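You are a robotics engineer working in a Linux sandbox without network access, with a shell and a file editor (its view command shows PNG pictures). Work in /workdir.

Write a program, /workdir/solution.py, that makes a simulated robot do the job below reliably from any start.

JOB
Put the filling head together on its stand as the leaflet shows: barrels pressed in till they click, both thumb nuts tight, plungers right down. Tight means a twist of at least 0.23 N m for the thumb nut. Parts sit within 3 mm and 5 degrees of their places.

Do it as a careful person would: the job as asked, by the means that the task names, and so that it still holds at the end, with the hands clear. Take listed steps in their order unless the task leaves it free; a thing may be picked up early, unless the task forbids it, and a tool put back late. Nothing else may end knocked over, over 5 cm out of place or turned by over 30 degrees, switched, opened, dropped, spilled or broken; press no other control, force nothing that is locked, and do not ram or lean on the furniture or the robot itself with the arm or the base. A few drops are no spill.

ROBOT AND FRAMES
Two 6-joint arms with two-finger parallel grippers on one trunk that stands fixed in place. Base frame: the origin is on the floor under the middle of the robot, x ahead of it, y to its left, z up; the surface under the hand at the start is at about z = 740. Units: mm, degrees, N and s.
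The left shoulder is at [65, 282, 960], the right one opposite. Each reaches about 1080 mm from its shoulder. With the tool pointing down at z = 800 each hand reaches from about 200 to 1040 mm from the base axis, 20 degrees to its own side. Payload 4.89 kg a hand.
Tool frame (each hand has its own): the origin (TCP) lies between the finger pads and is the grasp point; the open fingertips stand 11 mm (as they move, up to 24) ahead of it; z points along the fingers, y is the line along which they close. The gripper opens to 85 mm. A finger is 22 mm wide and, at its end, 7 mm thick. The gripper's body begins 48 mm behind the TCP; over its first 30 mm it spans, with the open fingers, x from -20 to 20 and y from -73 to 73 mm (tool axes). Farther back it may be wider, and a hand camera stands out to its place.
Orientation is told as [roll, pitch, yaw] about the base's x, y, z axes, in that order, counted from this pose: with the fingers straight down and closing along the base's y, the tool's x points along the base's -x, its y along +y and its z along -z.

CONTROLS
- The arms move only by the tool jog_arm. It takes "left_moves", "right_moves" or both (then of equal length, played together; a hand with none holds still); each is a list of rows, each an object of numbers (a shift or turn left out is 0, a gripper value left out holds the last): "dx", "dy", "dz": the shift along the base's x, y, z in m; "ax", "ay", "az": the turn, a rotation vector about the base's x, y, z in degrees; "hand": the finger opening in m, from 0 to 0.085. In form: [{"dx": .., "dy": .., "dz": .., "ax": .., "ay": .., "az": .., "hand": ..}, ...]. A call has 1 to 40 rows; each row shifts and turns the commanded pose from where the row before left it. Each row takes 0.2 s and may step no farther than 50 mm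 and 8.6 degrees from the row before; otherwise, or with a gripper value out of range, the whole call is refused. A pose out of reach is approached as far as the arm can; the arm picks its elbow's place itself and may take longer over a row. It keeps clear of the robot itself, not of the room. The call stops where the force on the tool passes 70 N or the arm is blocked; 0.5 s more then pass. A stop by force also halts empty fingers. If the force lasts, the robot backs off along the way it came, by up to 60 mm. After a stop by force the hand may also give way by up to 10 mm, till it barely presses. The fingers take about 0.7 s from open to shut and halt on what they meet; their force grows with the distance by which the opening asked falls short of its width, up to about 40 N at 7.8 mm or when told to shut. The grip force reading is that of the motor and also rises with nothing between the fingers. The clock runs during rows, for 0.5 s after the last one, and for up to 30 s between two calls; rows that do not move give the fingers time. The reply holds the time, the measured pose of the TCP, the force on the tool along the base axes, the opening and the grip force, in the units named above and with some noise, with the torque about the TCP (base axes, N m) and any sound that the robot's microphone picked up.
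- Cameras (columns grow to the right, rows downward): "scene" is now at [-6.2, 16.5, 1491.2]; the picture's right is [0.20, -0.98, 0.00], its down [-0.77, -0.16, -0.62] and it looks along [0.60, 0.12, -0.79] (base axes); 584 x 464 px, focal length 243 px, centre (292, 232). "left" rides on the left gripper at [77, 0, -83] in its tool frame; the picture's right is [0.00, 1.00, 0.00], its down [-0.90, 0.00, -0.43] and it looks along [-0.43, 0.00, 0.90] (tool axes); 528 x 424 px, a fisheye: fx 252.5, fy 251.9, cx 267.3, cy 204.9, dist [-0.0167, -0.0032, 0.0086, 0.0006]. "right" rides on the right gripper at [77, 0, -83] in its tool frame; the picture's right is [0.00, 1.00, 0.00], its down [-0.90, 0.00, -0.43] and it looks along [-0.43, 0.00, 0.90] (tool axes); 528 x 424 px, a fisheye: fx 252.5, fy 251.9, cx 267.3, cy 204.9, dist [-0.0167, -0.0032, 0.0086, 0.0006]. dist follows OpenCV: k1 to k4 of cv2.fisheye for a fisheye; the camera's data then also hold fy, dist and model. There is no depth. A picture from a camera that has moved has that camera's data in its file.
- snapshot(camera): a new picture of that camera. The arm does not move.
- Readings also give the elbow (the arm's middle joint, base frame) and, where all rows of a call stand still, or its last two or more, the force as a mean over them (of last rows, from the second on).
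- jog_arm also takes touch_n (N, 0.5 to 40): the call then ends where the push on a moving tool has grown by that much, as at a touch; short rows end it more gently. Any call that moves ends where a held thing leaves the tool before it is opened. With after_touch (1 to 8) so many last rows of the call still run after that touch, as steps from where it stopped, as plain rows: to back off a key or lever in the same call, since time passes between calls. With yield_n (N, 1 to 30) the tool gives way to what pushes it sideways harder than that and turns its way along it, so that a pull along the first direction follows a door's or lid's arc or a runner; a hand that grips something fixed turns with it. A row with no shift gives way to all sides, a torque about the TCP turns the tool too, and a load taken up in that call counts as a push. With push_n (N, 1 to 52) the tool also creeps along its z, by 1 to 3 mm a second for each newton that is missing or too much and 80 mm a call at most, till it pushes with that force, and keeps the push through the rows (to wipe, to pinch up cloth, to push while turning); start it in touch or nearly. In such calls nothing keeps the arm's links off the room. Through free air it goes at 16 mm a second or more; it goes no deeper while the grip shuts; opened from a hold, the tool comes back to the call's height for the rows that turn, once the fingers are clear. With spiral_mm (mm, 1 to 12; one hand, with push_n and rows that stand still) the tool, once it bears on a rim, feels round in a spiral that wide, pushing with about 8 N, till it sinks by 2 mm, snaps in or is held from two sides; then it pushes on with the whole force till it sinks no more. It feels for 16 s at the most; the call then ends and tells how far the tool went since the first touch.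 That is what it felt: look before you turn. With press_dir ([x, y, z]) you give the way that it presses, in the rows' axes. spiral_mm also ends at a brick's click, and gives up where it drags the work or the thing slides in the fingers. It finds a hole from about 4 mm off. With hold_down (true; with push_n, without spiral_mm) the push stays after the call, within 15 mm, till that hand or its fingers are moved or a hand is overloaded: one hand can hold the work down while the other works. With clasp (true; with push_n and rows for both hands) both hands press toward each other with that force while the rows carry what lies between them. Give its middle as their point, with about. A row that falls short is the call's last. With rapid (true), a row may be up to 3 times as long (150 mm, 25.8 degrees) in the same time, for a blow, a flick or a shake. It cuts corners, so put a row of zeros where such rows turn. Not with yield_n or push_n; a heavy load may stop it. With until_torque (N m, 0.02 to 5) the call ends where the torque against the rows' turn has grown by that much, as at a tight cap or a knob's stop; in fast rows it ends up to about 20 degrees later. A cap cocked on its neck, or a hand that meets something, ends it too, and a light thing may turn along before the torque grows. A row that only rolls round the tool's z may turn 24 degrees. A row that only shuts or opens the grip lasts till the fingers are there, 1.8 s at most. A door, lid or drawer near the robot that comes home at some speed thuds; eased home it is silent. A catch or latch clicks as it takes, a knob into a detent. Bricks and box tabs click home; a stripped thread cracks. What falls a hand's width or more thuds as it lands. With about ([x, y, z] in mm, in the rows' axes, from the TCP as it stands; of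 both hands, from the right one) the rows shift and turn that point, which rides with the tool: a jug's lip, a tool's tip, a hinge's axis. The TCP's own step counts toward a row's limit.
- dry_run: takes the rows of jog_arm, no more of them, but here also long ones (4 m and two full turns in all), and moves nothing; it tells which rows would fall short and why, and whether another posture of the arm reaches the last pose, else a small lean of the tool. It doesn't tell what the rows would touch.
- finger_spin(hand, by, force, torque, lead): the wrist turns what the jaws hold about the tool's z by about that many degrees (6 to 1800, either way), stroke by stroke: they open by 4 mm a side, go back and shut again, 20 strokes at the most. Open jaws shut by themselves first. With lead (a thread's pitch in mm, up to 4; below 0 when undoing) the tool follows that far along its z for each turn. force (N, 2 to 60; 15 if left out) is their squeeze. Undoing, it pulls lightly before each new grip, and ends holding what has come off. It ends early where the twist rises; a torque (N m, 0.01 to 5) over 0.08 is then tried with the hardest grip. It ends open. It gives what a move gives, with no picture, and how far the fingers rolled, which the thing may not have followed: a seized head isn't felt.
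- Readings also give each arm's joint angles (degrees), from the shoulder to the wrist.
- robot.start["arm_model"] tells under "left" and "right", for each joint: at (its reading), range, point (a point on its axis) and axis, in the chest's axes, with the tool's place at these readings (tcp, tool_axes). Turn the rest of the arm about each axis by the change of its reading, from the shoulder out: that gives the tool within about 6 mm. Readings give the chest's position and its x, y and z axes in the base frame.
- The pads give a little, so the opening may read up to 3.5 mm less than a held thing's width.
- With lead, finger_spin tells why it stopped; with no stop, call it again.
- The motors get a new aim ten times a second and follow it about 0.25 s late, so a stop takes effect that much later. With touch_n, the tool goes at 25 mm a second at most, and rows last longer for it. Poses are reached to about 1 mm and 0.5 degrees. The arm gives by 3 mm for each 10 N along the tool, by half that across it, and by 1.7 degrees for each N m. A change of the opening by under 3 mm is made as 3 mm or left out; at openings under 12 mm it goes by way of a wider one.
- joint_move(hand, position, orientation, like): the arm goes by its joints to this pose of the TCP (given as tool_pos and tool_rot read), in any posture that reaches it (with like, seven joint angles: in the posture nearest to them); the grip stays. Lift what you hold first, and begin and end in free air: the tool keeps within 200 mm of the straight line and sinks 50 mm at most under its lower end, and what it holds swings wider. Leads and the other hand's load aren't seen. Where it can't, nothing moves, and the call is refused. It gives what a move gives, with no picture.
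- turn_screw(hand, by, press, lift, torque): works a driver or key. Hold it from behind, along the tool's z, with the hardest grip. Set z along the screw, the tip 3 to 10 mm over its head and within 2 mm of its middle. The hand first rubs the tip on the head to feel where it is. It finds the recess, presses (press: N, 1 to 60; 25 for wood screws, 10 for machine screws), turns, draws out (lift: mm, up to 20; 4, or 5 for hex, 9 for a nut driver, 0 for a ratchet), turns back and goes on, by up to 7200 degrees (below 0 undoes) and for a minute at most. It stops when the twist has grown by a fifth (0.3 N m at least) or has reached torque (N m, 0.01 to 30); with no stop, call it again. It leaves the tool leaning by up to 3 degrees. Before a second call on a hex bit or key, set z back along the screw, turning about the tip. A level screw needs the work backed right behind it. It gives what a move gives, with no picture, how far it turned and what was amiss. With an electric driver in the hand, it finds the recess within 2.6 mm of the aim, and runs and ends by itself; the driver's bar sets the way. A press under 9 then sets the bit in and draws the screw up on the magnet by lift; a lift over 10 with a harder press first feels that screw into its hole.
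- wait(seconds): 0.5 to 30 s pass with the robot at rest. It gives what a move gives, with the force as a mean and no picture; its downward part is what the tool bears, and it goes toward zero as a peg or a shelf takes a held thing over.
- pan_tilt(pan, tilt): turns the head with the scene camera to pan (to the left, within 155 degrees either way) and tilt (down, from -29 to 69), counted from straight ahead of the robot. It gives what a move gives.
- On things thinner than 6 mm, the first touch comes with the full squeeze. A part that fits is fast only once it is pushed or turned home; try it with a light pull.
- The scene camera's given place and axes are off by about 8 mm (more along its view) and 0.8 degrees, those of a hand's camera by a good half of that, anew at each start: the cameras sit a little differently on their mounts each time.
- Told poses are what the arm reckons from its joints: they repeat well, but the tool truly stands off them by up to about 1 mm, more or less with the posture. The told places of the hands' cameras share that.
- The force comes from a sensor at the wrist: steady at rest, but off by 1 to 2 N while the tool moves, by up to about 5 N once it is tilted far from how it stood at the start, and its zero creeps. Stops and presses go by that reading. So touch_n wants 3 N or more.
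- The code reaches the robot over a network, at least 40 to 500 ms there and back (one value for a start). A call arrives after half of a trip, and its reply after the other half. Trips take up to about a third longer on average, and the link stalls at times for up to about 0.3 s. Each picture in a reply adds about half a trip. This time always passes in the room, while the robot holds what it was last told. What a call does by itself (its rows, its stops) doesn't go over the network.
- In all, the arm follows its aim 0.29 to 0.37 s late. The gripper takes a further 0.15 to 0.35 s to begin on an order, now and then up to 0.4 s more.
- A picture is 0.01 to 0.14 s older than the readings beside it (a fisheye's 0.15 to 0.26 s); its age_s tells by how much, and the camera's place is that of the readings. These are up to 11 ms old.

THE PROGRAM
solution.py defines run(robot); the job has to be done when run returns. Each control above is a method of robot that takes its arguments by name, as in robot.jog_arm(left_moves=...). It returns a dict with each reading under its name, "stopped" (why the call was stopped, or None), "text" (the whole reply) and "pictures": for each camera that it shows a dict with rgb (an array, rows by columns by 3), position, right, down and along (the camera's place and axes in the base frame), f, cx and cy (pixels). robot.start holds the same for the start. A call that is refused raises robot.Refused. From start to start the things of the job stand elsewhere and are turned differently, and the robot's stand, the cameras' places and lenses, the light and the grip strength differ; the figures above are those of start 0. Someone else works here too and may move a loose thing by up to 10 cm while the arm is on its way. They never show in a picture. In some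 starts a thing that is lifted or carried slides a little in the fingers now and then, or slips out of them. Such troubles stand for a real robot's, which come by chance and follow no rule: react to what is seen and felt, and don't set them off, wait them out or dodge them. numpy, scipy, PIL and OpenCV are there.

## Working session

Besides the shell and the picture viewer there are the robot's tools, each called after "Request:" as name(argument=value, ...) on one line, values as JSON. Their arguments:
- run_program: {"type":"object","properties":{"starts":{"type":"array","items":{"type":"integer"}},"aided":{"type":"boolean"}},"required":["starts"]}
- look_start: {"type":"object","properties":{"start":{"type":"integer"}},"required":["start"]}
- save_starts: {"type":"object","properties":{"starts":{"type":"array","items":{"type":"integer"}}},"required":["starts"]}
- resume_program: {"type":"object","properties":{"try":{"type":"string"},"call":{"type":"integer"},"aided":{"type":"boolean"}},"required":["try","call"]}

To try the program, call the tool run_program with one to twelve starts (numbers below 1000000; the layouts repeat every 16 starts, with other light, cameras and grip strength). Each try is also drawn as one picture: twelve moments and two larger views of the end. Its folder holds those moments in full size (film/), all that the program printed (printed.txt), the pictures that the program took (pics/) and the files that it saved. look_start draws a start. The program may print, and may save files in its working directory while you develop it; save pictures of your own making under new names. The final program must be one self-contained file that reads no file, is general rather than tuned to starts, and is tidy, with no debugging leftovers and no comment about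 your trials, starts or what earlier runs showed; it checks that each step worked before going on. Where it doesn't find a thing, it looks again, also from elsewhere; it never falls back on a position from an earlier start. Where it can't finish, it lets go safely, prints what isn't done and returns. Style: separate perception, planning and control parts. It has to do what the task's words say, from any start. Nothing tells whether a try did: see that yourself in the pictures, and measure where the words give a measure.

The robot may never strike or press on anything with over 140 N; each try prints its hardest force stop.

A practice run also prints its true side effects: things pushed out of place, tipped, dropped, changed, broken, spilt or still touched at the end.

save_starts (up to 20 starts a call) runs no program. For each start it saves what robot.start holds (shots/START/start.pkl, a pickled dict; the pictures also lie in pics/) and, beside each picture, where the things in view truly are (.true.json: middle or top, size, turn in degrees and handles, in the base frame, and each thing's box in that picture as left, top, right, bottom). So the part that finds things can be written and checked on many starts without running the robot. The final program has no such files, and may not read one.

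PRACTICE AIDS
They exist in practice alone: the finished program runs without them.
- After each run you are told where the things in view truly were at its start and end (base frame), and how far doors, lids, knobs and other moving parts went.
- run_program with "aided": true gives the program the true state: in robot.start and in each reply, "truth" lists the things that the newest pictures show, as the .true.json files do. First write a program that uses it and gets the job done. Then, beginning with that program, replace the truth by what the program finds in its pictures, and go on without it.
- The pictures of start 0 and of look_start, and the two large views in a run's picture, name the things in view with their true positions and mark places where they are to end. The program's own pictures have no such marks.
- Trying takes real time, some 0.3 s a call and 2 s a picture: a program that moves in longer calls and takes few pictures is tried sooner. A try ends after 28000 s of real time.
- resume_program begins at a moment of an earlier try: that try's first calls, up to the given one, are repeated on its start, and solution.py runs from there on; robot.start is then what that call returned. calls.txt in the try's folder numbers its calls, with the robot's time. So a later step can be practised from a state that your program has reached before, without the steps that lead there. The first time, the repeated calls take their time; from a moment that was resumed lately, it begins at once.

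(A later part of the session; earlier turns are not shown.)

View /workdir/runs/017_start82/film.png

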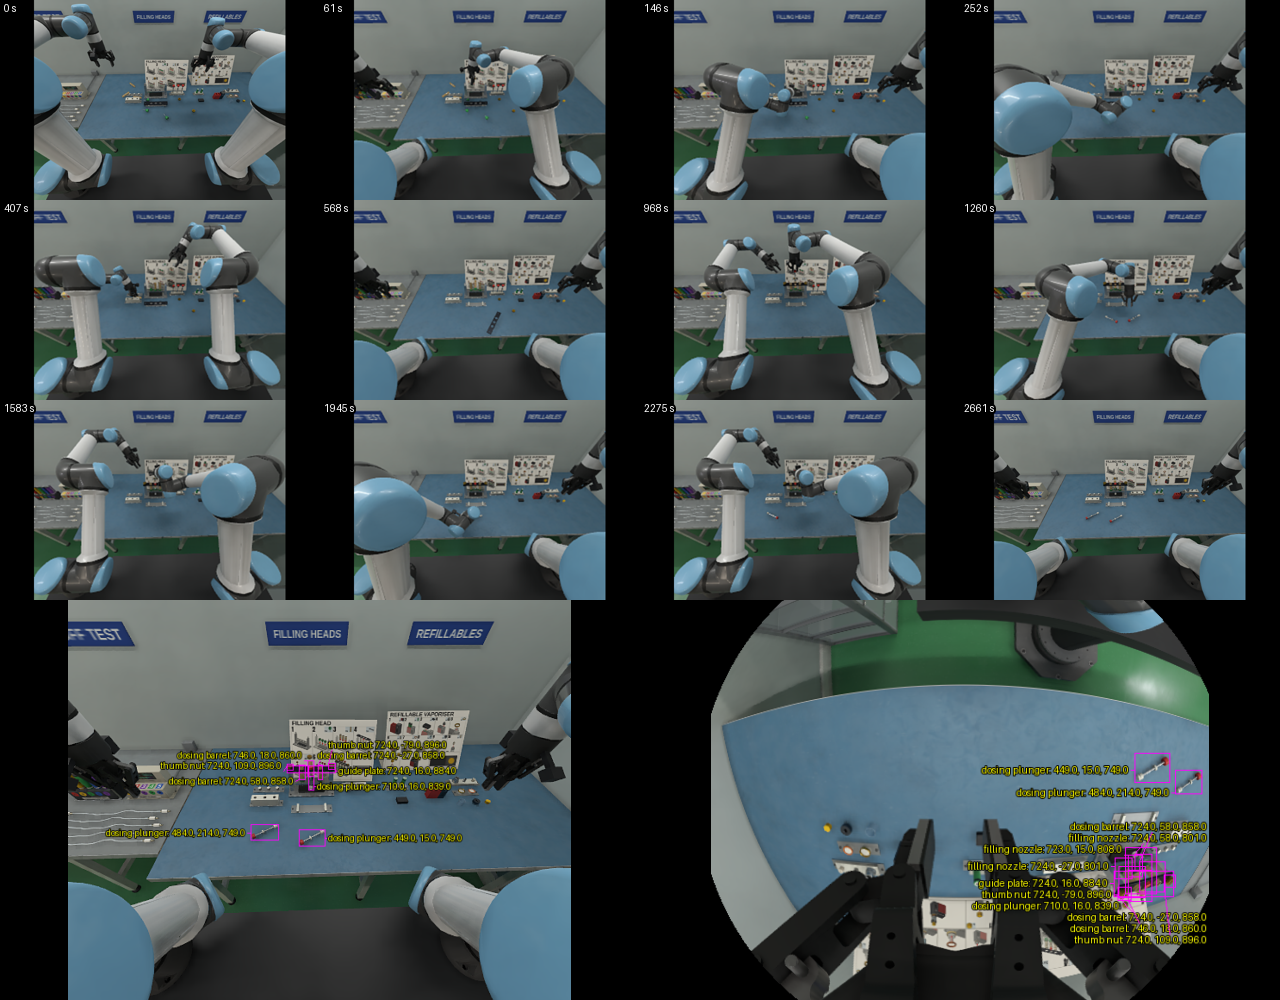

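```bash
cd /workdir && ls && wc -l src/*
```

```text
dev
log.txt
pics
runs
shots
solution.py
src
start0
tmp
   250 src/a_math.py
   202 src/b_models.py
   209 src/c_camera.py
   195 src/d_station.py
   398 src/e_parts.py
    94 src/k_arm.py
   163 src/l_space.py
   398 src/m_grips.py
   142 src/n_hand.py
   465 src/o_job.py
  2516 total
```

```bash
cd /workdir && cat src/o_job.py
```

```text
# ======================================================================================================
# The job
# ======================================================================================================

# Poses (x, y, z, yaw, lean) from which the left hand looks; the right mirrors them.
# The lookouts are told from the table's level under the robot, the others in the station's frame.
LOOKOUTS = [(480, 120, 440, 0, -10), (520, 330, 450, -20, -5)]
SURVEY = [(-150, 230, 300, 0, -15), (90, 260, 320, -60, -10), (50, 70, 310, 10, -8), (-30, 10, 215, -80, -10),
          (-30, -40, 215, 80, -10), (-150, 40, 170, 0, 25), (-50, 215, 180, 0, -10)]
OUTSKIRTS = [(-260, 60, 260, 0, -20), (-230, 400, 280, 30, -15), (60, 430, 300, 0, -10), (200, 330, 330, -70, 0)]

HOVER, CHAMFERS, CENTRING_FORCE = 16.0, 17.0, 12.0
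TAPS = np.array([[2, 0, 0], [1, 2, 0], [-1, 2, 0], [-2, 0, 0], [-1, -2, 0], [1, -2, 0]])
CLICK_FORCES, SEATING_FORCES = (22.0, 35.0), {PLATE: 8.0, PLUNGER: 14.0}
NUT_PITCH, NUT_THREAD, NUT_TORQUE = 1.25, 5.0, 0.4


def centred(kind, held, grip):
    """A part's pose in the tool, once the closing jaws have centred and squared it."""
    planned = grip.tool.inverse()
    sense = np.sign(held.axis @ planned.axis)
    pitch = angle_about(planned.axis, sense * held.axis, Y) if abs(planned.axis[1]) < 0.5 else 0
    axes = turn(pitch * Y) @ planned.R
    anchor = np.clip(grip.tool.to_world(15 * Z)[2], -kind.reach, kind.reach) * Z
    seen = held.to_world(sense * anchor)
    return Pose([seen[0], planned.to_world(anchor)[1], seen[2]] - axes @ anchor, axes)


class Job:
    def __init__(self, robot):
        readings = dict(robot.start)
        self.hands = left, right = [Hand(robot, side, readings) for side in ("left", "right")]
        self.first_views = [left.view(right, robot.start["pictures"]["left"]),
                            right.view(left, robot.start["pictures"]["right"])]
        self.scene = self.planner = None

    # Getting about

    def way(self, hand, goal, parked=False):
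        space = self.planner.space(hand, [hand.part], clearance=6, parked=parked)
        return space.route(hand.pose, goal, hand.opening, hand.load)

    def park(self, hand):
        """Takes the hand out of the other's way; False if it is hemmed in."""
        legs = None if hand.parked else self.way(hand, hand.park)
        if legs:
            hand.follow(legs)
        return hand.parked

    def travel(self, hand, goal, opening=None, onward=()):
        """Takes the hand by a clear way to the goal and gives it this opening.

        The other arm makes way if it has to, also for the poses that are to follow.
        """
        legs, other = self.way(hand, goal, parked=True), self.planner.other(hand)
        if not legs and opening is not None:
            hand.let_go(opening)
            legs = self.way(hand, goal, parked=True)
        if legs and self.planner.crowded(hand, [pose for leg in legs for pose in leg[::-2]] + list(onward)):
            if not self.park(other):
                legs = self.way(hand, goal)
        if not legs:
            raise Mishap(f"the {hand.side} arm has no clear way")
        hand.follow(legs, opening)

    def withdraw(self, hand):
        """Backs the hand out of a tight place, by touch."""
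        for _ in range(3):
            space = self.planner.space(hand, [hand.part], clearance=-10)
            if space.gap(hand.pose, hand.opening, hand.load, slack=0) > 6 and hand.pose.p[2] > self.scene.table + 55:
                break
            home = unit(hand.park.p - hand.pose.p)
            ways = [Z] if hand.part else [Z, -hand.pose.axis, unit(Z - hand.pose.axis), home]
            ways = [way for way in ways if hand.arm.posture(hand.pose.shifted(40 * way), slack=0.5)] or [home]
            way = max(ways, key=lambda way: sum(max(-9, space.gap(hand.pose.shifted(step * way), hand.opening, slack=0))
                                                for step in (8, 16, 28, 40)))
            hand.shift(40 * way, touch=15)

    # Looking

    def look(self, hand):
        return hand.view(self.planner.other(hand))

    def tour(self, frame, stops):
        """Views from those of the given poses that are free, taken by each hand in turn."""
        views = []
        for hand in sorted(self.hands, key=lambda hand: hand.parked):
            self.park(self.planner.other(hand))
            for x, y, z, yaw, lean in stops:
                legs = self.way(hand, frame * Pose([x, hand.sign * y, z], hand_axes(hand.sign * yaw, lean)))
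                if legs:
                    hand.follow(legs)
                    views.append(self.look(hand))
        return views

    def look_round(self, hands, marks, views, count, without=(), shunned=()):
        """The given views and so many more of the marks, each from a new side, by the hand that does it best."""
        views = list(views)
        for _ in range(count):
            plans = [(self.planner.viewpoint(hand, marks, [view.pose.p for view in views], without, shunned), hand)
                     for hand in hands]
            (_, legs), hand = min(filter(lambda plan: plan[0], plans), key=lambda plan: plan[0][0], default=((0, []), None))
            if legs:
                hand.follow(legs)
            views += [self.look(hand)] if hand else []
        return views

    def look_at_stand(self, hand, part, pose, count, shunned=()):
        """Views of a part at the stand: this hand's own from where it is, and so many of the other's."""
        marks = pose.to_world(part.kind.skin[::len(part.kind.skin) // 40])
        views = self.look_round([self.planner.other(hand)], marks, [self.look(hand)], count, [part], shunned)
        return [align_to_stand(view, self.scene, [part]) for view in views]

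    def survey(self):
        """Finds the station, calibrates the cameras on it and enters all that stands on the table."""
        views = self.first_views
        for _ in range(3):
            station, score = find_station_roughly(views)
            self.scene = Scene(station)
            self.planner = Planner(self.scene, self.hands)
            if score > 0.5:
                self.scene.surroundings = [block(260, 0, 180, 700, 0, LEAFLET_HEIGHT).moved(station)]
                views = self.tour(station, SURVEY)
                station, quality = calibrate(views, station)
                if quality > 0.5:
                    break
            views = views + self.tour(Pose(TABLE_HEIGHT * Z), LOOKOUTS)
        else:
            raise Mishap("the stand wasn't found")
        self.scene = self.planner.scene = Scene(station)
        find_surroundings(self.scene, views + self.first_views)
        self.take_stock(views + self.first_views)

    def missing(self, kind):
        return len(kind.seats) - sum(part.kind is kind for part in self.scene.parts)

    def enter(self, kind, views, around=None):
        """Enters those parts of the kind that the scene lacks and the views show."""
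        if views and self.missing(kind):
            self.scene.parts += find_parts(kind, self.scene, views, self.missing(kind), around)

    def take_stock(self, views):
        """Enters all loose things anew."""
        self.scene.parts = [part for part in self.scene.parts if part.seat is not None]
        for kind in (PLATE, PLUNGER, NOZZLE, BARREL, NUT):
            self.enter(kind, views)
        find_clutter(self.scene, views)

    def find_again(self, part):
        """Looks for a part round where it was last, and then all over the table."""
        self.scene.parts.remove(part)
        kind, place = part.kind, part.pose.to_world(part.kind.blob)
        marks = np.r_[place[:2], self.scene.table + 12] + grid((-40, 0, 40), (-40, 0, 40), [0])
        if self.seat_of(part) is not None:
            marks = np.vstack([marks, part.pose.to_world(kind.painted[0].skin(15))])
        views = self.look_round(self.hands, marks, [], 3)
        missing = self.missing(kind)
        self.enter(kind, views, place)
        if self.missing(kind) == missing:
            self.enter(kind, views + self.tour(self.scene.station, SURVEY))

    # Picking up and laying down

    def grasp(self, pick):
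        """Looks at the part once more and grips it; False if it isn't where the pick was planned."""
        hand, part, kind = pick.hand, pick.part, pick.part.kind
        self.planner.failed.append(pick.tool)
        self.travel(hand, pick.tool.shifted(pick.approach), pick.opening, [pick.tool, pick.tool.shifted(45 * Z)])
        fit = fit_again(part, self.look(hand), self.scene)
        if not fit.plausible:
            print(f"The {kind.name} isn't where it was; looking for it.")
            self.find_again(part)
            return False
        tool = fit.pose * part.pose.inverse() * pick.tool
        if kind.round and abs(part.pose.axis[2]) > 0.9:
            tool = pick.tool.shifted(fit.pose.to_world(kind.blob) - part.pose.to_world(kind.blob))
        part.pose = fit.pose
        if self.planner.space(hand, [part], clearance=0).gap(tool, pick.opening, None, 1, slack=0) < -0.3:
            return False
        if hand.feel((tool.shifted(0.8 * pick.approach), 4), (tool.shifted(8 * unit(pick.approach)), 5), (tool, 1.6)) < 2:
            hand.shut()
            if abs(hand.opening - pick.grip.width + 0.3) < 1.3 or hand.opening > 5 and not pick.grip.fits:
                hand.hold(part, centred(kind, hand.pose.inverse() * part.pose, pick.grip))
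                return True
            hand.let_go(pick.opening)
        print(f"The fingers didn't get a good hold of the {kind.name}; looking again.")
        hand.feel((tool.shifted(pick.approach), 5), touch=15)
        self.find_again(part)
        return False

    def lift(self, pick):
        hand = pick.hand
        if hand.feel(*[(hand.pose.shifted(shift), 5) for shift in np.cumsum(pick.lift, axis=0)], touch=10) > 5:
            raise Mishap(f"the {pick.part.kind.name} is caught")

    def release(self, hand, retreat):
        hand.let_go(hand.opening + RELEASE)
        hand.shift(retreat, touch=10)

    def lay_down(self, hand, seat=None):
        """Lays the held part on the open table."""
        placement = self.planner.laying_out(hand, seat)
        if not placement:
            raise Mishap(f"there is no room to lay the {hand.part.kind.name} down")
        tool = placement.tool
        self.travel(hand, tool.shifted(35 * Z), onward=[tool, tool.shifted(placement.retreat)])
        hand.feel((tool.shifted(12 * Z), 4), (tool.shifted(-4 * Z), 1.2), touch=4)
        self.release(hand, placement.retreat)

    def lay_out(self, hand, seat=None):
        part = hand.part
        self.lay_down(hand, seat)
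        self.find_again(part)

    def push(self, plan):
        """Pushes a part out of a tight place with the shut fingertips."""
        hand, tool = plan.hand, plan.tool
        self.travel(hand, tool.shifted(40 * Z), 0, [tool, tool.shifted(plan.shift)])
        if hand.feel((tool.shifted(8 * Z), 4), (tool, 1.6)) < 3:
            hand.shift(plan.shift, 3, touch=10)
            hand.shift(-2 * unit(plan.shift))
        hand.shift(45 * Z, touch=15)
        self.find_again(plan.part)

    # Fitting

    def line_up(self, hand, seat):
        """Brings the held part upright just over its seat, as both cameras show it to sit in the fingers.

        Returns the placement, or None where the part can't be fitted from this grip.
        """
        part, kind, looked = hand.part, hand.part.kind, False
        for _ in range(4):
            space = self.planner.space(hand, [part], parked=True)
            best = best_placement(space, kind, hand.held, seat, hand.pose if looked else None)
            if not best:
                break
            tool, short, retreat = best[1]
            hover, onward = tool.shifted((kind.entry + HOVER - short) * Z), [tool, tool.shifted(retreat)]
            askew = norm(rotvec(hover.R @ hand.pose.R.T))
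            if looked and norm(hover.p - hand.pose.p) < 10 and askew < 3:
                if askew > 0.6:
                    hand.feel((hover, 3))
                return best[1]
            self.travel(hand, hover, onward=onward)
            shunned = [solid.grown(30) for pose in [hover] + onward for solid in arm_hull(hand.arm, pose)]
            fit = fit_held(part, hand.pose, self.look_at_stand(hand, part, part.pose, 1, shunned), self.scene)
            if not fit.sound:
                break
            hand.held, part.pose, looked = hand.pose.inverse() * fit.pose, fit.pose, True
        return None

    def lower(self, hand, seat, short, aside=0 * Z):
        """Lowers the held part by touch, first its tip and then its middle on the seat's axis (or so far aside).

        Close to the seat it pushes more firmly, for the chamfers to centre it. True if it gets to so far short of it.
        """
        part, kind, start = hand.part, hand.part.kind, hand.pose
        middle, clicks = part.pose.p, hand.clicks
        tip = middle - kind.reach * np.sign(part.pose.axis[2]) * part.pose.axis

        def over(point, height):
            return start.shifted(np.r_[(seat.p + aside - point)[:2], seat.p[2] + max(height, short) - middle[2]])

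        def there():
            return part.pose.p[2] - seat.p[2] < short + 2.5 or hand.clicks > clicks

        if not there():
            top = min(kind.entry + 6, middle[2] - seat.p[2] + 5)
            hand.feel((over(tip, top), 4), (over(tip, top - 12), 1.5), (over(middle, short), 2.2))
        if not there() and part.pose.p[2] - seat.p[2] < CHAMFERS:
            hand.shift((seat.p[2] + short - 1 - part.pose.p[2]) * Z, 1.2, CENTRING_FORCE)
        return there() or kind is NOZZLE and part.pose.p[2] - seat.p[2] < NOZZLE_GUIDED

    def insert(self, hand, seat):
        """Gets the held part into its seat as far as it goes without force; returns the placement, or None."""
        kind = hand.part.kind
        for taps in ([], TAPS):
            placement = self.line_up(hand, seat)
            if not placement:
                break
            short = NUT_THREAD if kind is NUT else placement.short
            if self.lower(hand, seat, short) or any(self.lower(hand, seat, short, aside) for aside in taps):
                return placement
            print(f"The {kind.name} met a rim; lifting it again.")
            hand.shift((seat.p[2] + kind.entry + HOVER - hand.part.pose.p[2]) * Z, 4, touch=15)
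        return None

    def make_fast(self, hand, clicks):
        """Does what the lowered part still needs; returns in words how it is fast now, or None."""
        kind = hand.part.kind
        if kind is NUT:
            tight = any(hand.screw(1800, NUT_PITCH, NUT_TORQUE) for _ in range(4))
            return f"tightened to {NUT_TORQUE} N m" if tight else None
        if kind is BARREL:
            for force in CLICK_FORCES:
                firm = hand.clicks > clicks or hand.press(force)
            return "pressed in till it clicked" if hand.clicks > clicks else f"pressed with {force:.0f} N" if firm else None
        if kind is NOZZLE:
            return "set into the shelf"
        return "pressed down to its stop" if hand.press(SEATING_FORCES[kind]) else None

    def seat_of(self, part):
        """The open seat in which a part already stands, if aslant or not yet home; or None."""
        kind = part.kind
        foot = part.pose.to_world(kind.foot * np.sign(part.pose.axis[2])) - kind.foot
        for index in self.scene.open_seats(kind):
            x, y, z = self.scene.seat(kind, index).to_local(foot)
            if np.hypot(x, y) < 5 and -4 < z < kind.entry - 2 and abs(part.pose.axis[2]) > 0.94:
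                return index
        return None

    def straighten(self, hand, seat):
        """Swings a gripped part that stands in its seat upright; True if it gets there."""
        pose = hand.part.pose
        upright = Pose(np.r_[seat.p[:2], pose.p[2]], swing(np.sign(pose.axis[2]) * pose.axis, Z) @ pose.R)
        return hand.feel((upright * hand.held.inverse(), 1.5), touch=15) < 3

    def fit(self, pick, index):
        """Fits the part that has just been gripped to that seat, and makes sure that it sits there."""
        hand, part, clicks = pick.hand, pick.part, pick.hand.clicks
        seat = self.scene.seat(part.kind, index)
        if (self.seat_of(part) == index and self.straighten(hand, seat)
                and self.lower(hand, seat, NUT_THREAD if part.kind is NUT else 2)):
            retreat = pick.approach
        else:
            self.lift(pick)
            placement = self.insert(hand, seat)
            if not placement:
                self.lay_out(hand, seat)
                return self.inspect_under(part.kind, index)
            retreat = placement.retreat
        fast = self.make_fast(hand, clicks)
        self.release(hand, retreat)
        return self.check(hand, part, index, fast)

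    def check(self, hand, part, index, fast):
        """Looks whether the part sits in its seat, and enters it there if it does and is fast."""
        kind, seat = part.kind, self.scene.seat(part.kind, index)
        for count in (1, 3):
            views = self.look_at_stand(hand, part, seat, count)
            fit = fit_seated(Evidence(kind, views, self.scene, [part]), seat, kind.entry)
            if fast and fit.sound and norm(fit.pose.p - seat.p) < 2.5 and angle(fit.pose.axis, Z) < 5:
                print(f"{kind.name.capitalize()} {index + 1} is {fast}.")
                part.pose, part.seat = seat, index
                return
        print(f"The {kind.name} isn't home yet.")
        self.unseat(part, fit)

    def unseat(self, part, fit):
        part.seat = None
        if fit.plausible:
            part.pose = fit.pose
        else:
            self.find_again(part)

    def inspect_under(self, kind, index):
        """Looks whether what a barrel or the plate has to go onto has been knocked out of true."""
        under = [part for part in self.scene.parts if part.seat is not None
                 and (kind, part.kind) in ((PLATE, BARREL), (BARREL, NOZZLE)) and (kind is PLATE or part.seat == index)]
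        if under:
            marks = np.vstack([part.kind.body.moved(part.pose).skin(15) for part in under])
            views = [align_to_stand(view, self.scene, under) for view in self.look_round(self.hands, marks, [], 3, under)]
            for part in under:
                fit = fit_seated(Evidence(part.kind, views, self.scene, [part]), part.pose, 0)
                if not fit.plausible or angle(fit.pose.axis, Z) > 4:
                    print(f"{part.kind.name.capitalize()} {part.seat + 1} no longer sits right.")
                    self.unseat(part, fit)

    # The course of the job

    def advance(self, kind):
        """One move toward filling the next seat of this kind."""
        parts = self.scene.loose(kind)
        begun = [part for part in parts if self.seat_of(part) is not None][:1]
        index = self.seat_of(begun[0]) if begun else self.scene.open_seats(kind)[0]
        seat = self.scene.seat(kind, index)
        plan = self.planner.next_pick(begun or parts, seat)
        if not plan:
            print(f"No {kind.name} can be gripped as it lies.")
            way = self.planner.push(parts)
            if way:
                self.push(way[1])
            else:
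                self.find_again(parts[0])
        elif self.grasp(plan[0]):
            pick, direct = plan
            if direct:
                self.fit(pick, index)
            else:
                self.lift(pick)
                self.lay_out(pick.hand, seat if pick.part.kind is kind else None)

    def recover(self, mishap):
        """Frees the hands after a mishap, and finds what they lost."""
        for hand in sorted(self.hands, key=lambda hand: hand.part is None):
            part = hand.part
            if part and isinstance(mishap, Dropped):
                hand.let_go(hand.width + RELEASE)
            self.withdraw(hand)
            if hand.part:
                self.lay_down(hand)
            if part:
                self.find_again(part)

    def fill(self, kind):
        """Fills the next seat of this kind, taking stock of the table whenever it gets nowhere; False if it fails."""
        wanted, mishap, stocktakings = len(self.scene.open_seats(kind)), None, 0
        self.planner.failed = []
        for attempt in range(1, 15):
            try:
                if mishap:
                    self.recover(mishap)
                mishap = None
                while (not self.scene.loose(kind) or self.missing(kind) and not stocktakings
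                       or attempt > 5 * (stocktakings + 1)):
                    if stocktakings == 2:
                        print(f"No {kind.name} is to be found.")
                        return False
                    stocktakings += 1
                    self.take_stock(self.tour(self.scene.station, SURVEY + OUTSKIRTS))
                self.advance(kind)
            except Mishap as new:
                print(f"Mishap: {new}.")
                mishap = new
            if len(self.scene.open_seats(kind)) < wanted:
                return True
        return False

    def assemble(self):
        """Fills the seats in their order, going back to those whose parts have come out of true."""
        self.survey()
        for _ in range(2 * sum(len(kind.seats) for kind in KINDS)):
            kind = next((kind for kind in KINDS if self.scene.open_seats(kind)), None)
            if not kind or not self.fill(kind):
                return

    def set_down_here(self, hand):
        hand.shift((self.scene.table - hand.pose.p[2]) * Z, 3, touch=4)
        self.release(hand, 45 * Z)

    def finish(self):
        """Lets go, clears the hands and prints what isn't done."""
        for hand in sorted(self.hands, key=lambda hand: hand.part is None) if self.planner else []:
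            for step in (self.withdraw, self.lay_down, self.set_down_here, self.park):
                try:
                    if hand.part or step in (self.withdraw, self.park):
                        step(hand)
                except Mishap as mishap:
                    print(f"Mishap: {mishap}.")
                    hand.part = None if isinstance(mishap, Dropped) else hand.part
        fitted = [(part.kind, part.seat) for part in self.scene.parts] if self.scene else []
        undone = [f"{kind.name} {index + 1}" for kind in KINDS for index in range(len(kind.seats))
                  if (kind, index) not in fitted]
        print("Not done: " + ", ".join(undone) + "." if undone else "The filling head is put together.")


def run(robot):
    job = Job(robot)
    try:
        job.assemble()
    except Mishap as mishap:
        print(f"Mishap: {mishap}.")
    finally:
        job.finish()
```

```bash
cd /workdir && cat src/e_parts.py
```

```text
# ======================================================================================================
# Perception: the parts
# ======================================================================================================

# How a pose may vary (shifts, then turns): on a level top, freely, in a seat, and between the fingers.
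FLAT, FREE = np.array([1, 1, 1e-3, 1e-3, 1e-3, 2.5]), np.array([1, 1, 1, 2.5, 2.5, 2.5])
SEATED, PINCHED = np.array([0.5, 0.5, 1.5, 0.7, 0.7, 0.3]), np.array([1, 0.3, 1, 0.15, 2, 0.15])


class Fit(namedtuple("Fit", "pose match share")):
    """A part's pose, with how well its colour (match) and its edges (share) agree with the pictures."""

    @property
    def merit(self):
        return self.match + self.share

    @property
    def sound(self):
        return self.match > 0.5 and self.share > 0.25 and self.merit > 0.92

    @property
    def plausible(self):
        """Enough for a part that is expected there: clear edges make up for a faint colour."""
        return self.sound or self.match > 0.25 and self.share > 0.42

    @property
    def certain(self):
        return self.sound and self.merit > 1.25


def best_fit(fits):
    return max(fits, key=lambda fit: fit.merit, default=None)


class Sight:
    """The rays of some views that pass through a region, each with its vote for one kind of part."""

    def __init__(self, evidence, region, spacing):
        self.kind, self.views, self.hiders = evidence.kind, list(evidence.layers), evidence.hiders
        steps, bundles = spread(norm(region.half), spacing), [np.zeros((0, 8))]
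        for view, layer in evidence.layers.items():
            eye = view.pose.p
            rays = Pose(region.pose.p - eye, axes_along(region.pose.p - eye)).to_world(grid(steps, steps, [0]))
            rays = unit(rays[np.isfinite(region.entry(eye, rays))])
            seen = sample(layer, view.project(eye + rays))
            bundles.append(np.hstack([np.tile(eye, (len(rays), 1)), rays, seen])[seen[:, 1] > 0])
        bundles = np.vstack(bundles)
        self.eyes, self.rays, self.votes, self.depths = bundles[:, :3], bundles[:, 3:6], bundles[:, 6], bundles[:, 7]
        self.ray_area = spacing ** 2

    def covered(self, poses, margin=0):
        """For each pose of the part, the rays on which its colour would show."""
        places, axes = np.array([pose.p for pose in poses]), np.array([pose.R for pose in poses])
        eyes, rays = (self.eyes - places[:, None]) @ axes, self.rays @ axes
        return np.any([solid.grown(margin).entry(eyes, rays) < self.depths + 2 for solid in self.kind.painted], axis=0)

    def scores(self, poses):
        return np.concatenate([self.covered(poses[i:i + 8]) @ self.votes for i in range(0, len(poses), 8)])

    def match(self, pose):
        """From 0 to 1, how well the colour fills the part's outline and ends there; low where little is seen."""
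        inside, around, shown = self.covered([pose])[0], self.covered([pose], 6)[0], (self.votes + 1) / 2
        return shown @ inside / (inside.sum() + 0.7 * shown @ (around & ~inside) + 50 / self.ray_area)


def near(solids, points, reach):
    return [solid for solid in solids if np.min(solid.distance(points)) < reach]


def showing(views, point, count):
    """So many views that have the point in their picture: near ones, from sides that differ."""
    views, chosen = [view for view in views if view.sees(point, 20)], []
    while views and len(chosen) < count:
        def drawback(view):
            apart = min([angle(view.pose.p - point, other.pose.p - point) for other in chosen] + [20])
            return norm(point - view.pose.p) * (2 - apart / 20)
        chosen.append(min(views, key=drawback))
        views.remove(chosen[-1])
    return chosen


def body_middle(kind, pose):
    return Pose(pose.to_world(kind.blob))


def resting_guesses(kind, tilt, seed, reach, step):
    """Poses in which a round part rests at this tilt on the table, with its colour's middle near the seed.

    Reach (along the part and across it) and step say how far from it and how densely.
    """
    guesses, span = [], 180 if kind.reversible else 360
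    for yaw in [0] if tilt % 180 == 0 else np.arange(0, span, min(20, 400 / kind.size + 2)):
        axes = turn(yaw * Z) @ turn(tilt * Y)
        offset = axes @ kind.blob * [1, 1, 0] - kind.height(axes) * Z
        shifts = grid(spread(reach[0], step), spread(reach[1], step), [0]) @ turn(-yaw * Z)
        guesses += [Pose(seed - offset + shift, axes) for shift in shifts]
    return guesses


def climb(sight, pose, spreads, pivot=None):
    """Searches at random, ever closer, for the nearby pose that the colours back best."""
    random, pivot = np.random.default_rng(1), pivot or body_middle(sight.kind, pose)
    offset, middle = pivot.inverse() * pose, np.zeros(6)
    for _ in range(5):
        steps = middle + spreads * random.standard_normal((16 * np.sum(spreads > 0.05), 6))
        elite = steps[np.argsort(-sight.scores([pivot.nudged(step) * offset for step in steps]))[:len(steps) // 6]]
        middle, spreads = elite.mean(axis=0), 0.7 * elite.std(axis=0) + 0.3 * spreads
    return pivot.nudged(middle) * offset


def clearest_rod(views, poses):
    """Of these poses of a plunger, the one in which the flanks of its rod, collar and piston show best."""
    heights = np.arange(-55, 42, 4)
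    radii = np.max([solid.half[0] * (np.abs(heights - solid.pose.p[2]) < solid.half[2]) for solid in PLUNGER.solids], axis=0)
    axes = np.array([pose.axis for pose in poses])[:, None]
    middles, scores = np.array([pose.p for pose in poses])[:, None] + heights[:, None] * axes, 0
    for view in views:
        aside = unit(np.cross(axes, middles - view.pose.p))
        inner, outer = ([sample(view.rgb, view.project(middles + side * (radii[:, None] + step) * aside)) for side in (-1, 1)]
                        for step in (-1.5, 1.5))
        contrast = norm(np.subtract(inner, outer)).min(axis=0) * view.sees(middles)
        scores += np.sqrt(np.minimum(contrast, 40)).sum(axis=1)
    return poses[scores.argmax()]


def aim_rod(sight, pose, table):
    """A plunger's pose with its knob where it is, and its rod turned to where the pictures show it."""
    knob = pose.to_world(PLUNGER.blob)
    for spacing, reach in ((3, 180), (0.8, 4)):
        axes = [axis for axis in directions(pose.axis, reach, spacing) if knob[2] - 105 * axis[2] > table]
        pose = clearest_rod(sight.views, [Pose(knob - PLUNGER.blob[2] * axis, axes_along(axis)) for axis in axes] + [pose])
    return pose


def refine(sight, pose, spreads, pivot=None):
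    """The fit that the part's edges give, starting from this pose."""
    kind = sight.kind
    pose, share = fit_edges(kind.looks, pose, sight.views, near(sight.hiders, pose.p, 150), spreads, (3, 2, 1.5),
                            2.5 if kind.round else 5, pivot or body_middle(kind, pose))
    return Fit(pose, sight.match(pose), share)


def intrusion(kind, pose, solids, table):
    """How deep the part would lie in the table or in another solid; below zero, how far it keeps from them."""
    skin = pose.to_world(kind.skin)
    return max([table - skin[:, 2].min()] + [-solid.distance(skin).min() for solid in solids])


def close_sight(evidence, pose):
    kind = evidence.kind
    return Sight(evidence, kind.body.moved(pose).grown(20 if kind is NOZZLE else 12), kind.grain)


def fit_resting(sight, pose, spreads, table):
    """Refines the pose of a loose part.

    It is doubted where it would lie within other things or hang in the air, and where too few views tell its depth.
    Only the plate is heavy enough to push the tall parts aside.
    """
    if sight.kind is PLUNGER:
        pose, spreads = aim_rod(sight, pose, table), FREE
    fit = refine(sight, pose, 2 * spreads)
    firm = [solid for solid in sight.hiders if sight.kind is not PLATE or isinstance(solid, Box)]
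    sunk, gap = intrusion(sight.kind, fit.pose, firm, table), -intrusion(sight.kind, fit.pose, sight.hiders, table)
    doubt = 0.05 * np.clip(sunk - 0.7, 0, 5) + 0.02 * np.clip(gap - 2, 0, 30)
    if spreads is FREE:
        seen = sum(view.sees(fit.pose.to_world(sight.kind.skin)).mean() for view in sight.views)
        doubt += 0.02 + 0.5 * max(0, 1.6 - seen)
    return fit._replace(share=fit.share - doubt)


def fit_on_table(evidence, seed):
    """The fits of a round part that rests on the table and explains the colour over the seed."""
    kind = evidence.kind
    coarse = Sight(evidence, post(*seed[:2], 2 * kind.size, seed[2], seed[2] + 30), 2 * kind.grain)
    most = 0
    for tilt in kind.tilts:
        long = kind.size > 20 and tilt != 0
        guesses = resting_guesses(kind, tilt, seed, (kind.size if long else 9, 9), 3 * kind.grain)
        scores = coarse.scores(guesses) * coarse.ray_area
        if scores.max() < 0.6 * most + 30:
            continue
        pose, most = guesses[scores.argmax()], max(most, scores.max())
        sight = close_sight(evidence, pose)
        if not long:
            middle = np.mean([guesses[i].to_world(kind.blob) for i in np.argsort(-scores)[:len(scores) // 9 + 1]], axis=0)
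            guesses = resting_guesses(kind, tilt, np.r_[middle[:2], seed[2]], (3.6, 3.6), 2.4)
            pose = guesses[sight.scores(guesses).argmax()]
        pose = climb(sight, pose, (3 if long else 2) * FLAT)
        yield fit_resting(sight, pose, FLAT, seed[2])
        if near(evidence.hiders, pose.to_world(kind.skin), 2.5):
            yield fit_resting(sight, climb(sight, pose, 1.8 * FREE), FREE, seed[2])


def search_area(scene, around, cell):
    """The map of the table, or of its part round a point."""
    low, high = np.maximum(scene.bounds[0], [-500, -640]), np.minimum(scene.bounds[1], [500, 640])
    if around is not None:
        middle = np.clip(scene.station.to_local(around)[:2], low, high)
        low, high = np.maximum(low, middle - 220), np.minimum(high, middle + 220)
    return TableMap(scene.station, low, high, cell)


def table_seeds(evidence, table):
    """Points on the table, best first, over which the views agree on the colour."""
    total, count = evidence.votes(table.points(12))
    backing = cv2.GaussianBlur(total / (count + 0.25), (0, 0), 1.5)
    for _ in range(12):
        index = np.unravel_index(backing.argmax(), backing.shape)
        if backing[index] > 0.2:
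            cv2.circle(backing, (int(index[1]), int(index[0])), 7, -1, -1)
            yield table.place(index)


class Hull:
    """The space over a map of the table in cells, each with how well the views agree on the colour there."""

    def __init__(self, evidence, table, shunned):
        self.kind, self.cell, self.corner = evidence.kind, table.cell, Pose(table.place((0, 0)), table.frame.R)
        shape = table.shape + (int(220 / self.cell),)
        self.points = self.corner.to_world(grid(*map(np.arange, shape)) * self.cell)
        total, count = np.zeros((2, len(self.points)))
        for view in evidence.layers:
            hopeful = np.flatnonzero(total > 0.5 * count - 2.9)
            votes, seen = evidence.of([view]).votes(self.points[hopeful])
            total[hopeful] += votes
            count[hopeful] += seen
        self.backing = (total / (count + 1)).reshape(shape)
        self.promise = gaussian_filter(self.backing, 4 / self.cell).ravel() * (count > 1.5)
        self.drop(shunned, 12)

    def drop(self, solids, margin):
        """Takes no more seeds from within or near these solids."""
        for solid in solids:
            cells = np.flatnonzero(self.promise > 0)
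            self.promise[cells[solid.distance(self.points[cells]) < margin]] = 0

    def seeds(self):
        for _ in range(8):
            if self.promise.max() > 0.15:
                seed = self.points[self.promise.argmax()]
                self.drop([Box(Pose(seed), [0, 0, 0])], 12 + self.kind.size / 3)
                yield seed

    def backing_at(self, points):
        return map_coordinates(self.backing, np.moveaxis(self.corner.to_local(points) / self.cell, -1, 0), order=0, cval=-1)

    def guesses(self, seed):
        """Poses of a round part, turned any way, that pass through the seed and fill the hull best."""
        kind = self.kind
        core = np.vstack([solid.pose.to_world(grid(*[spread(half, 10) for half in solid.half])) for solid in kind.painted])
        axes = Rotation.random(600, random_state=3).as_matrix()
        places = [seed - axes @ (kind.blob + step * Z) for step in (spread(kind.size - 10, 10) if kind.size > 20 else [0])]
        scores = [self.backing_at(place[:, None] + core @ axes.transpose(0, 2, 1)).sum(axis=1) for place in places]
        best = np.unravel_index(np.argsort(-np.ravel(scores))[:100 if kind.size > 20 else 300], np.shape(scores))
        return [Pose(places[step][turned], axes[turned]) for step, turned in zip(*best)]

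    def bars(self, supports):
        """Poses of the plate, best first: the hull is full along them and empty round them, and both halves are borne."""
        cells, half, random = self.points[self.promise > 0.1], self.kind.size, np.random.default_rng(4)
        first, second = random.choice(cells, (2, 80000)) if len(cells) else np.zeros((2, 0, 3))
        apart = np.abs(norm(second - first) - 1.4 * half) < 0.6 * half
        first, second = first[apart][:12000], second[apart][:12000]
        along = unit(second - first)
        middles = (first + second) / 2 + (second - first - 2 * half * along) * random.uniform(-0.5, 0.5, (len(along), 1))
        aside = unit(np.cross(along, Z + 1e-3 * X))
        lines = middles[:, None] + spread(half, 15)[:, None] * along[:, None]
        beside = [lines + side * 32 * way[:, None] for side in (-1, 1) for way in (aside, np.cross(along, aside))]
        scores = self.backing_at(lines).mean(axis=1) - 0.7 * np.maximum(self.backing_at(np.array(beside)), 0).mean(axis=(0, 2))
        halves = lines[scores > 0.1].reshape(-1, 2, lines.shape[1] // 2, 3)
        scores[scores > 0.1] *= np.min([solid.distance(halves) for solid in supports], axis=(0, 3)).max(axis=1) < 26
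        for _ in range(6):
            if scores.max(initial=0) > 0.1:
                best = scores.argmax()
                scores[norm(lines[:, [0, -1]] - middles[best] - (lines[:, [0, -1]] - middles[best]) @ np.outer(
                    along[best], along[best])).max(axis=1) < 30] = 0
                yield Pose(middles[best], np.column_stack([aside[best], along[best], cross(aside[best], along[best])]))


def fit_plate(evidence, bar, table):
    """The fit of the plate, however it leans, that lies about along this bar; None if the colour doesn't."""
    coarse = Sight(evidence, Box(bar, [32, PLATE.size + 35, 32]), 6.5)
    guesses = [bar.nudged([0, shift, 0, 0, roll, 0]) for shift in range(-24, 25, 12) for roll in range(0, 180, 20)]
    pose = climb(coarse, guesses[coarse.scores(guesses).argmax()], np.array([5, 8, 5, 3, 18, 3]))
    if coarse.match(pose) < 0.5:
        return None
    sight = close_sight(evidence, pose)
    pose = climb(sight, pose, np.array([1.5, 2.5, 1.5, 1, 7, 1]))
    fits = [fit_resting(sight, pose.nudged([0, 0, 0, 0, roll, 0]), FREE, table) for roll in (0, -10, 10)]
    level = Pose(np.r_[pose.p[:2], table + PLATE.body.half[2]], axes_from(Z, pose.R[:, 1]))
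    if norm(level.p - pose.p) < 8:
        fits.append(fit_resting(sight, climb(sight, level, 2 * FLAT), FLAT, table))
    for step in np.random.default_rng(5).normal(0, [1.5, 2, 2, 0.5, 9, 0.5], (24, 6)):
        if 0.15 < best_fit(fits).share < 0.52:
            fits.append(fit_resting(sight, best_fit(fits).pose.nudged(step), FREE, table))
    return best_fit(fits)


def fit_anyhow(evidence, guesses, table):
    """The fits of a round part that may lean or lie on other things, from guesses of its pose."""
    kind = evidence.kind
    coarse = Sight(evidence, kind.body.moved(guesses[0]).grown(30), 2 * kind.grain)
    starts = []
    for index in np.argsort(-coarse.scores(guesses)):
        if len(starts) < 3 and all(abs(guesses[index].axis @ start.axis) < 0.85 for start in starts):
            starts.append(guesses[index])
    for start in starts + ([] if kind.reversible or kind is PLUNGER else [turned_over(kind, starts[0])]):
        turns = [5, 5, 0] if kind is BARREL else [14, 14, 0]
        pose = climb(coarse, start, np.r_[4, 4, 4, turns])
        sight = close_sight(evidence, pose)
        yield fit_resting(sight, climb(sight, pose, np.r_[1.5, 1.5, 1.5, np.divide(turns, 2)]), FREE, table)


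def turned_over(kind, pose):
    return pose * Pose(2 * kind.blob, turn(180 * X))


def overlap(kind, pose, other):
    return np.mean(kind.body.moved(other).distance(pose.to_world(kind.body.grown(-3).skin(4))) < 0) > 0.1


def fit_upright(evidence, pose, rise):
    """The fit of a part that stands in a rack or a seat: at this pose, or so much higher at the most."""
    body = evidence.kind.body.moved(pose.shifted(rise / 2 * Z))
    sight = Sight(evidence, type(body)(body.pose, body.half + [14, 14, 14 + rise / 2]), evidence.kind.grain)
    guesses = [pose] + [pose.shifted(height * Z) for height in np.arange(2, rise + 0.1, 2)]
    return best_fit(refine(sight, guesses[index], SEATED) for index in {0, sight.scores(guesses).argmax()})


def fit_seated(evidence, seat, rise):
    """The fit of a part in this seat, or so much higher at the most: upright, unless it clearly shows to be aslant."""
    upright = fit_upright(evidence, seat, rise)
    sight, foot = close_sight(evidence, upright.pose), Pose(upright.pose.to_world(evidence.kind.foot))
    aslant = refine(sight, climb(sight, upright.pose, np.array([1.5, 1.5, 1.5, 7, 7, 0]), foot), 2 * FREE)
    return aslant if aslant.merit > upright.merit + 0.18 else upright


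def find_parts(kind, scene, views, wanted, around=None):
    """Up to so many parts of the kind that the scene doesn't hold yet, the most certain first."""
    evidence, fits = Evidence(kind, views, scene), []
    evidence.doubt_beyond(scene.top)

    def chosen():
        distinct = []
        for fit in sorted(fits, key=lambda fit: -fit.merit):
            if fit.sound and not any(overlap(kind, fit.pose, other.pose) for other in distinct):
                distinct.append(fit)
        return distinct[:wanted]

    def unexplained(point):
        certain = [fit for fit in chosen() if fit.certain]
        return len(certain) < wanted and all(kind.body.moved(fit.pose).distance(point) > 6 for fit in certain)

    places = [(scene.station * Pose(place), 0) for place in RACKED.get(kind, [])]
    for pose, rise in places + [(scene.seat(kind, index), kind.entry) for index in scene.open_seats(kind)]:
        if all(norm(part.pose.p - pose.p) > 10 for part in scene.parts if part.kind is kind):
            fit = fit_upright(evidence.of(showing(views, pose.p, 6)), pose, rise)
            fits += [fit] * int(fit.share > 0.35)
    if kind is PLATE:
        for bar in Hull(evidence, search_area(scene, around, 5.0), scene.surroundings).bars(scene.solids() + [scene.top]):
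            fit = fit_plate(evidence.of(showing(views, bar.p, 5)), bar, scene.table)
            fits += [fit] if fit else []
            if fit and fit.certain:
                break
        return [Part(kind, fit.pose) for fit in chosen()]
    for seed in table_seeds(evidence, search_area(scene, around, 3.0)):
        if unexplained(seed + 10 * Z):
            fits += fit_on_table(evidence.of(showing(views, seed, 6)), seed)
    if sum(fit.certain for fit in chosen()) < wanted:
        hull = Hull(evidence, search_area(scene, around, 5.0), scene.surroundings)
        hull.drop([kind.body.moved(fit.pose) for fit in chosen() if fit.certain], 8)
        for seed in hull.seeds():
            if unexplained(seed):
                fits += fit_anyhow(evidence.of(showing(views, seed, 6)), hull.guesses(seed), scene.table)
    return [Part(kind, fit.pose) for fit in chosen()]


def fit_again(part, view, scene):
    """The fit of a resting part in a new, close view, near where it was."""
    sight = close_sight(Evidence(part.kind, [view], scene, [part]), part.pose)
    kept, slid = (refine(sight, pose, FLAT) for pose in (part.pose, climb(sight, part.pose, 2 * FLAT)))
    return slid if slid.merit > kept.merit + 0.03 else kept


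def fit_held(part, tool, views, scene):
    """The fit of a part that may have slid between the fingers of the tool."""
    sight = close_sight(Evidence(part.kind, views, scene, [part]), part.pose)
    pivot = tool.nudged([0, 0, 12, 0, 0, 0])
    poses = [climb(sight, part.pose, 4 * PINCHED, pivot)]
    if part.kind is PLUNGER:
        slides = grid(np.arange(-4, 5, 2), [0], np.arange(-8, 13, 2), [0], np.arange(-20, 21), [0])
        offset = pivot.inverse() * part.pose
        poses.append(clearest_rod(views, [pivot.nudged(slide) * offset for slide in slides]))
    kept = refine(sight, part.pose, PINCHED / (4 - 1.5 * len(views)), pivot)
    slid = best_fit(refine(sight, pose, 2 * PINCHED, pivot) for pose in poses)
    return slid if slid.merit > kept.merit + 0.05 else kept
```

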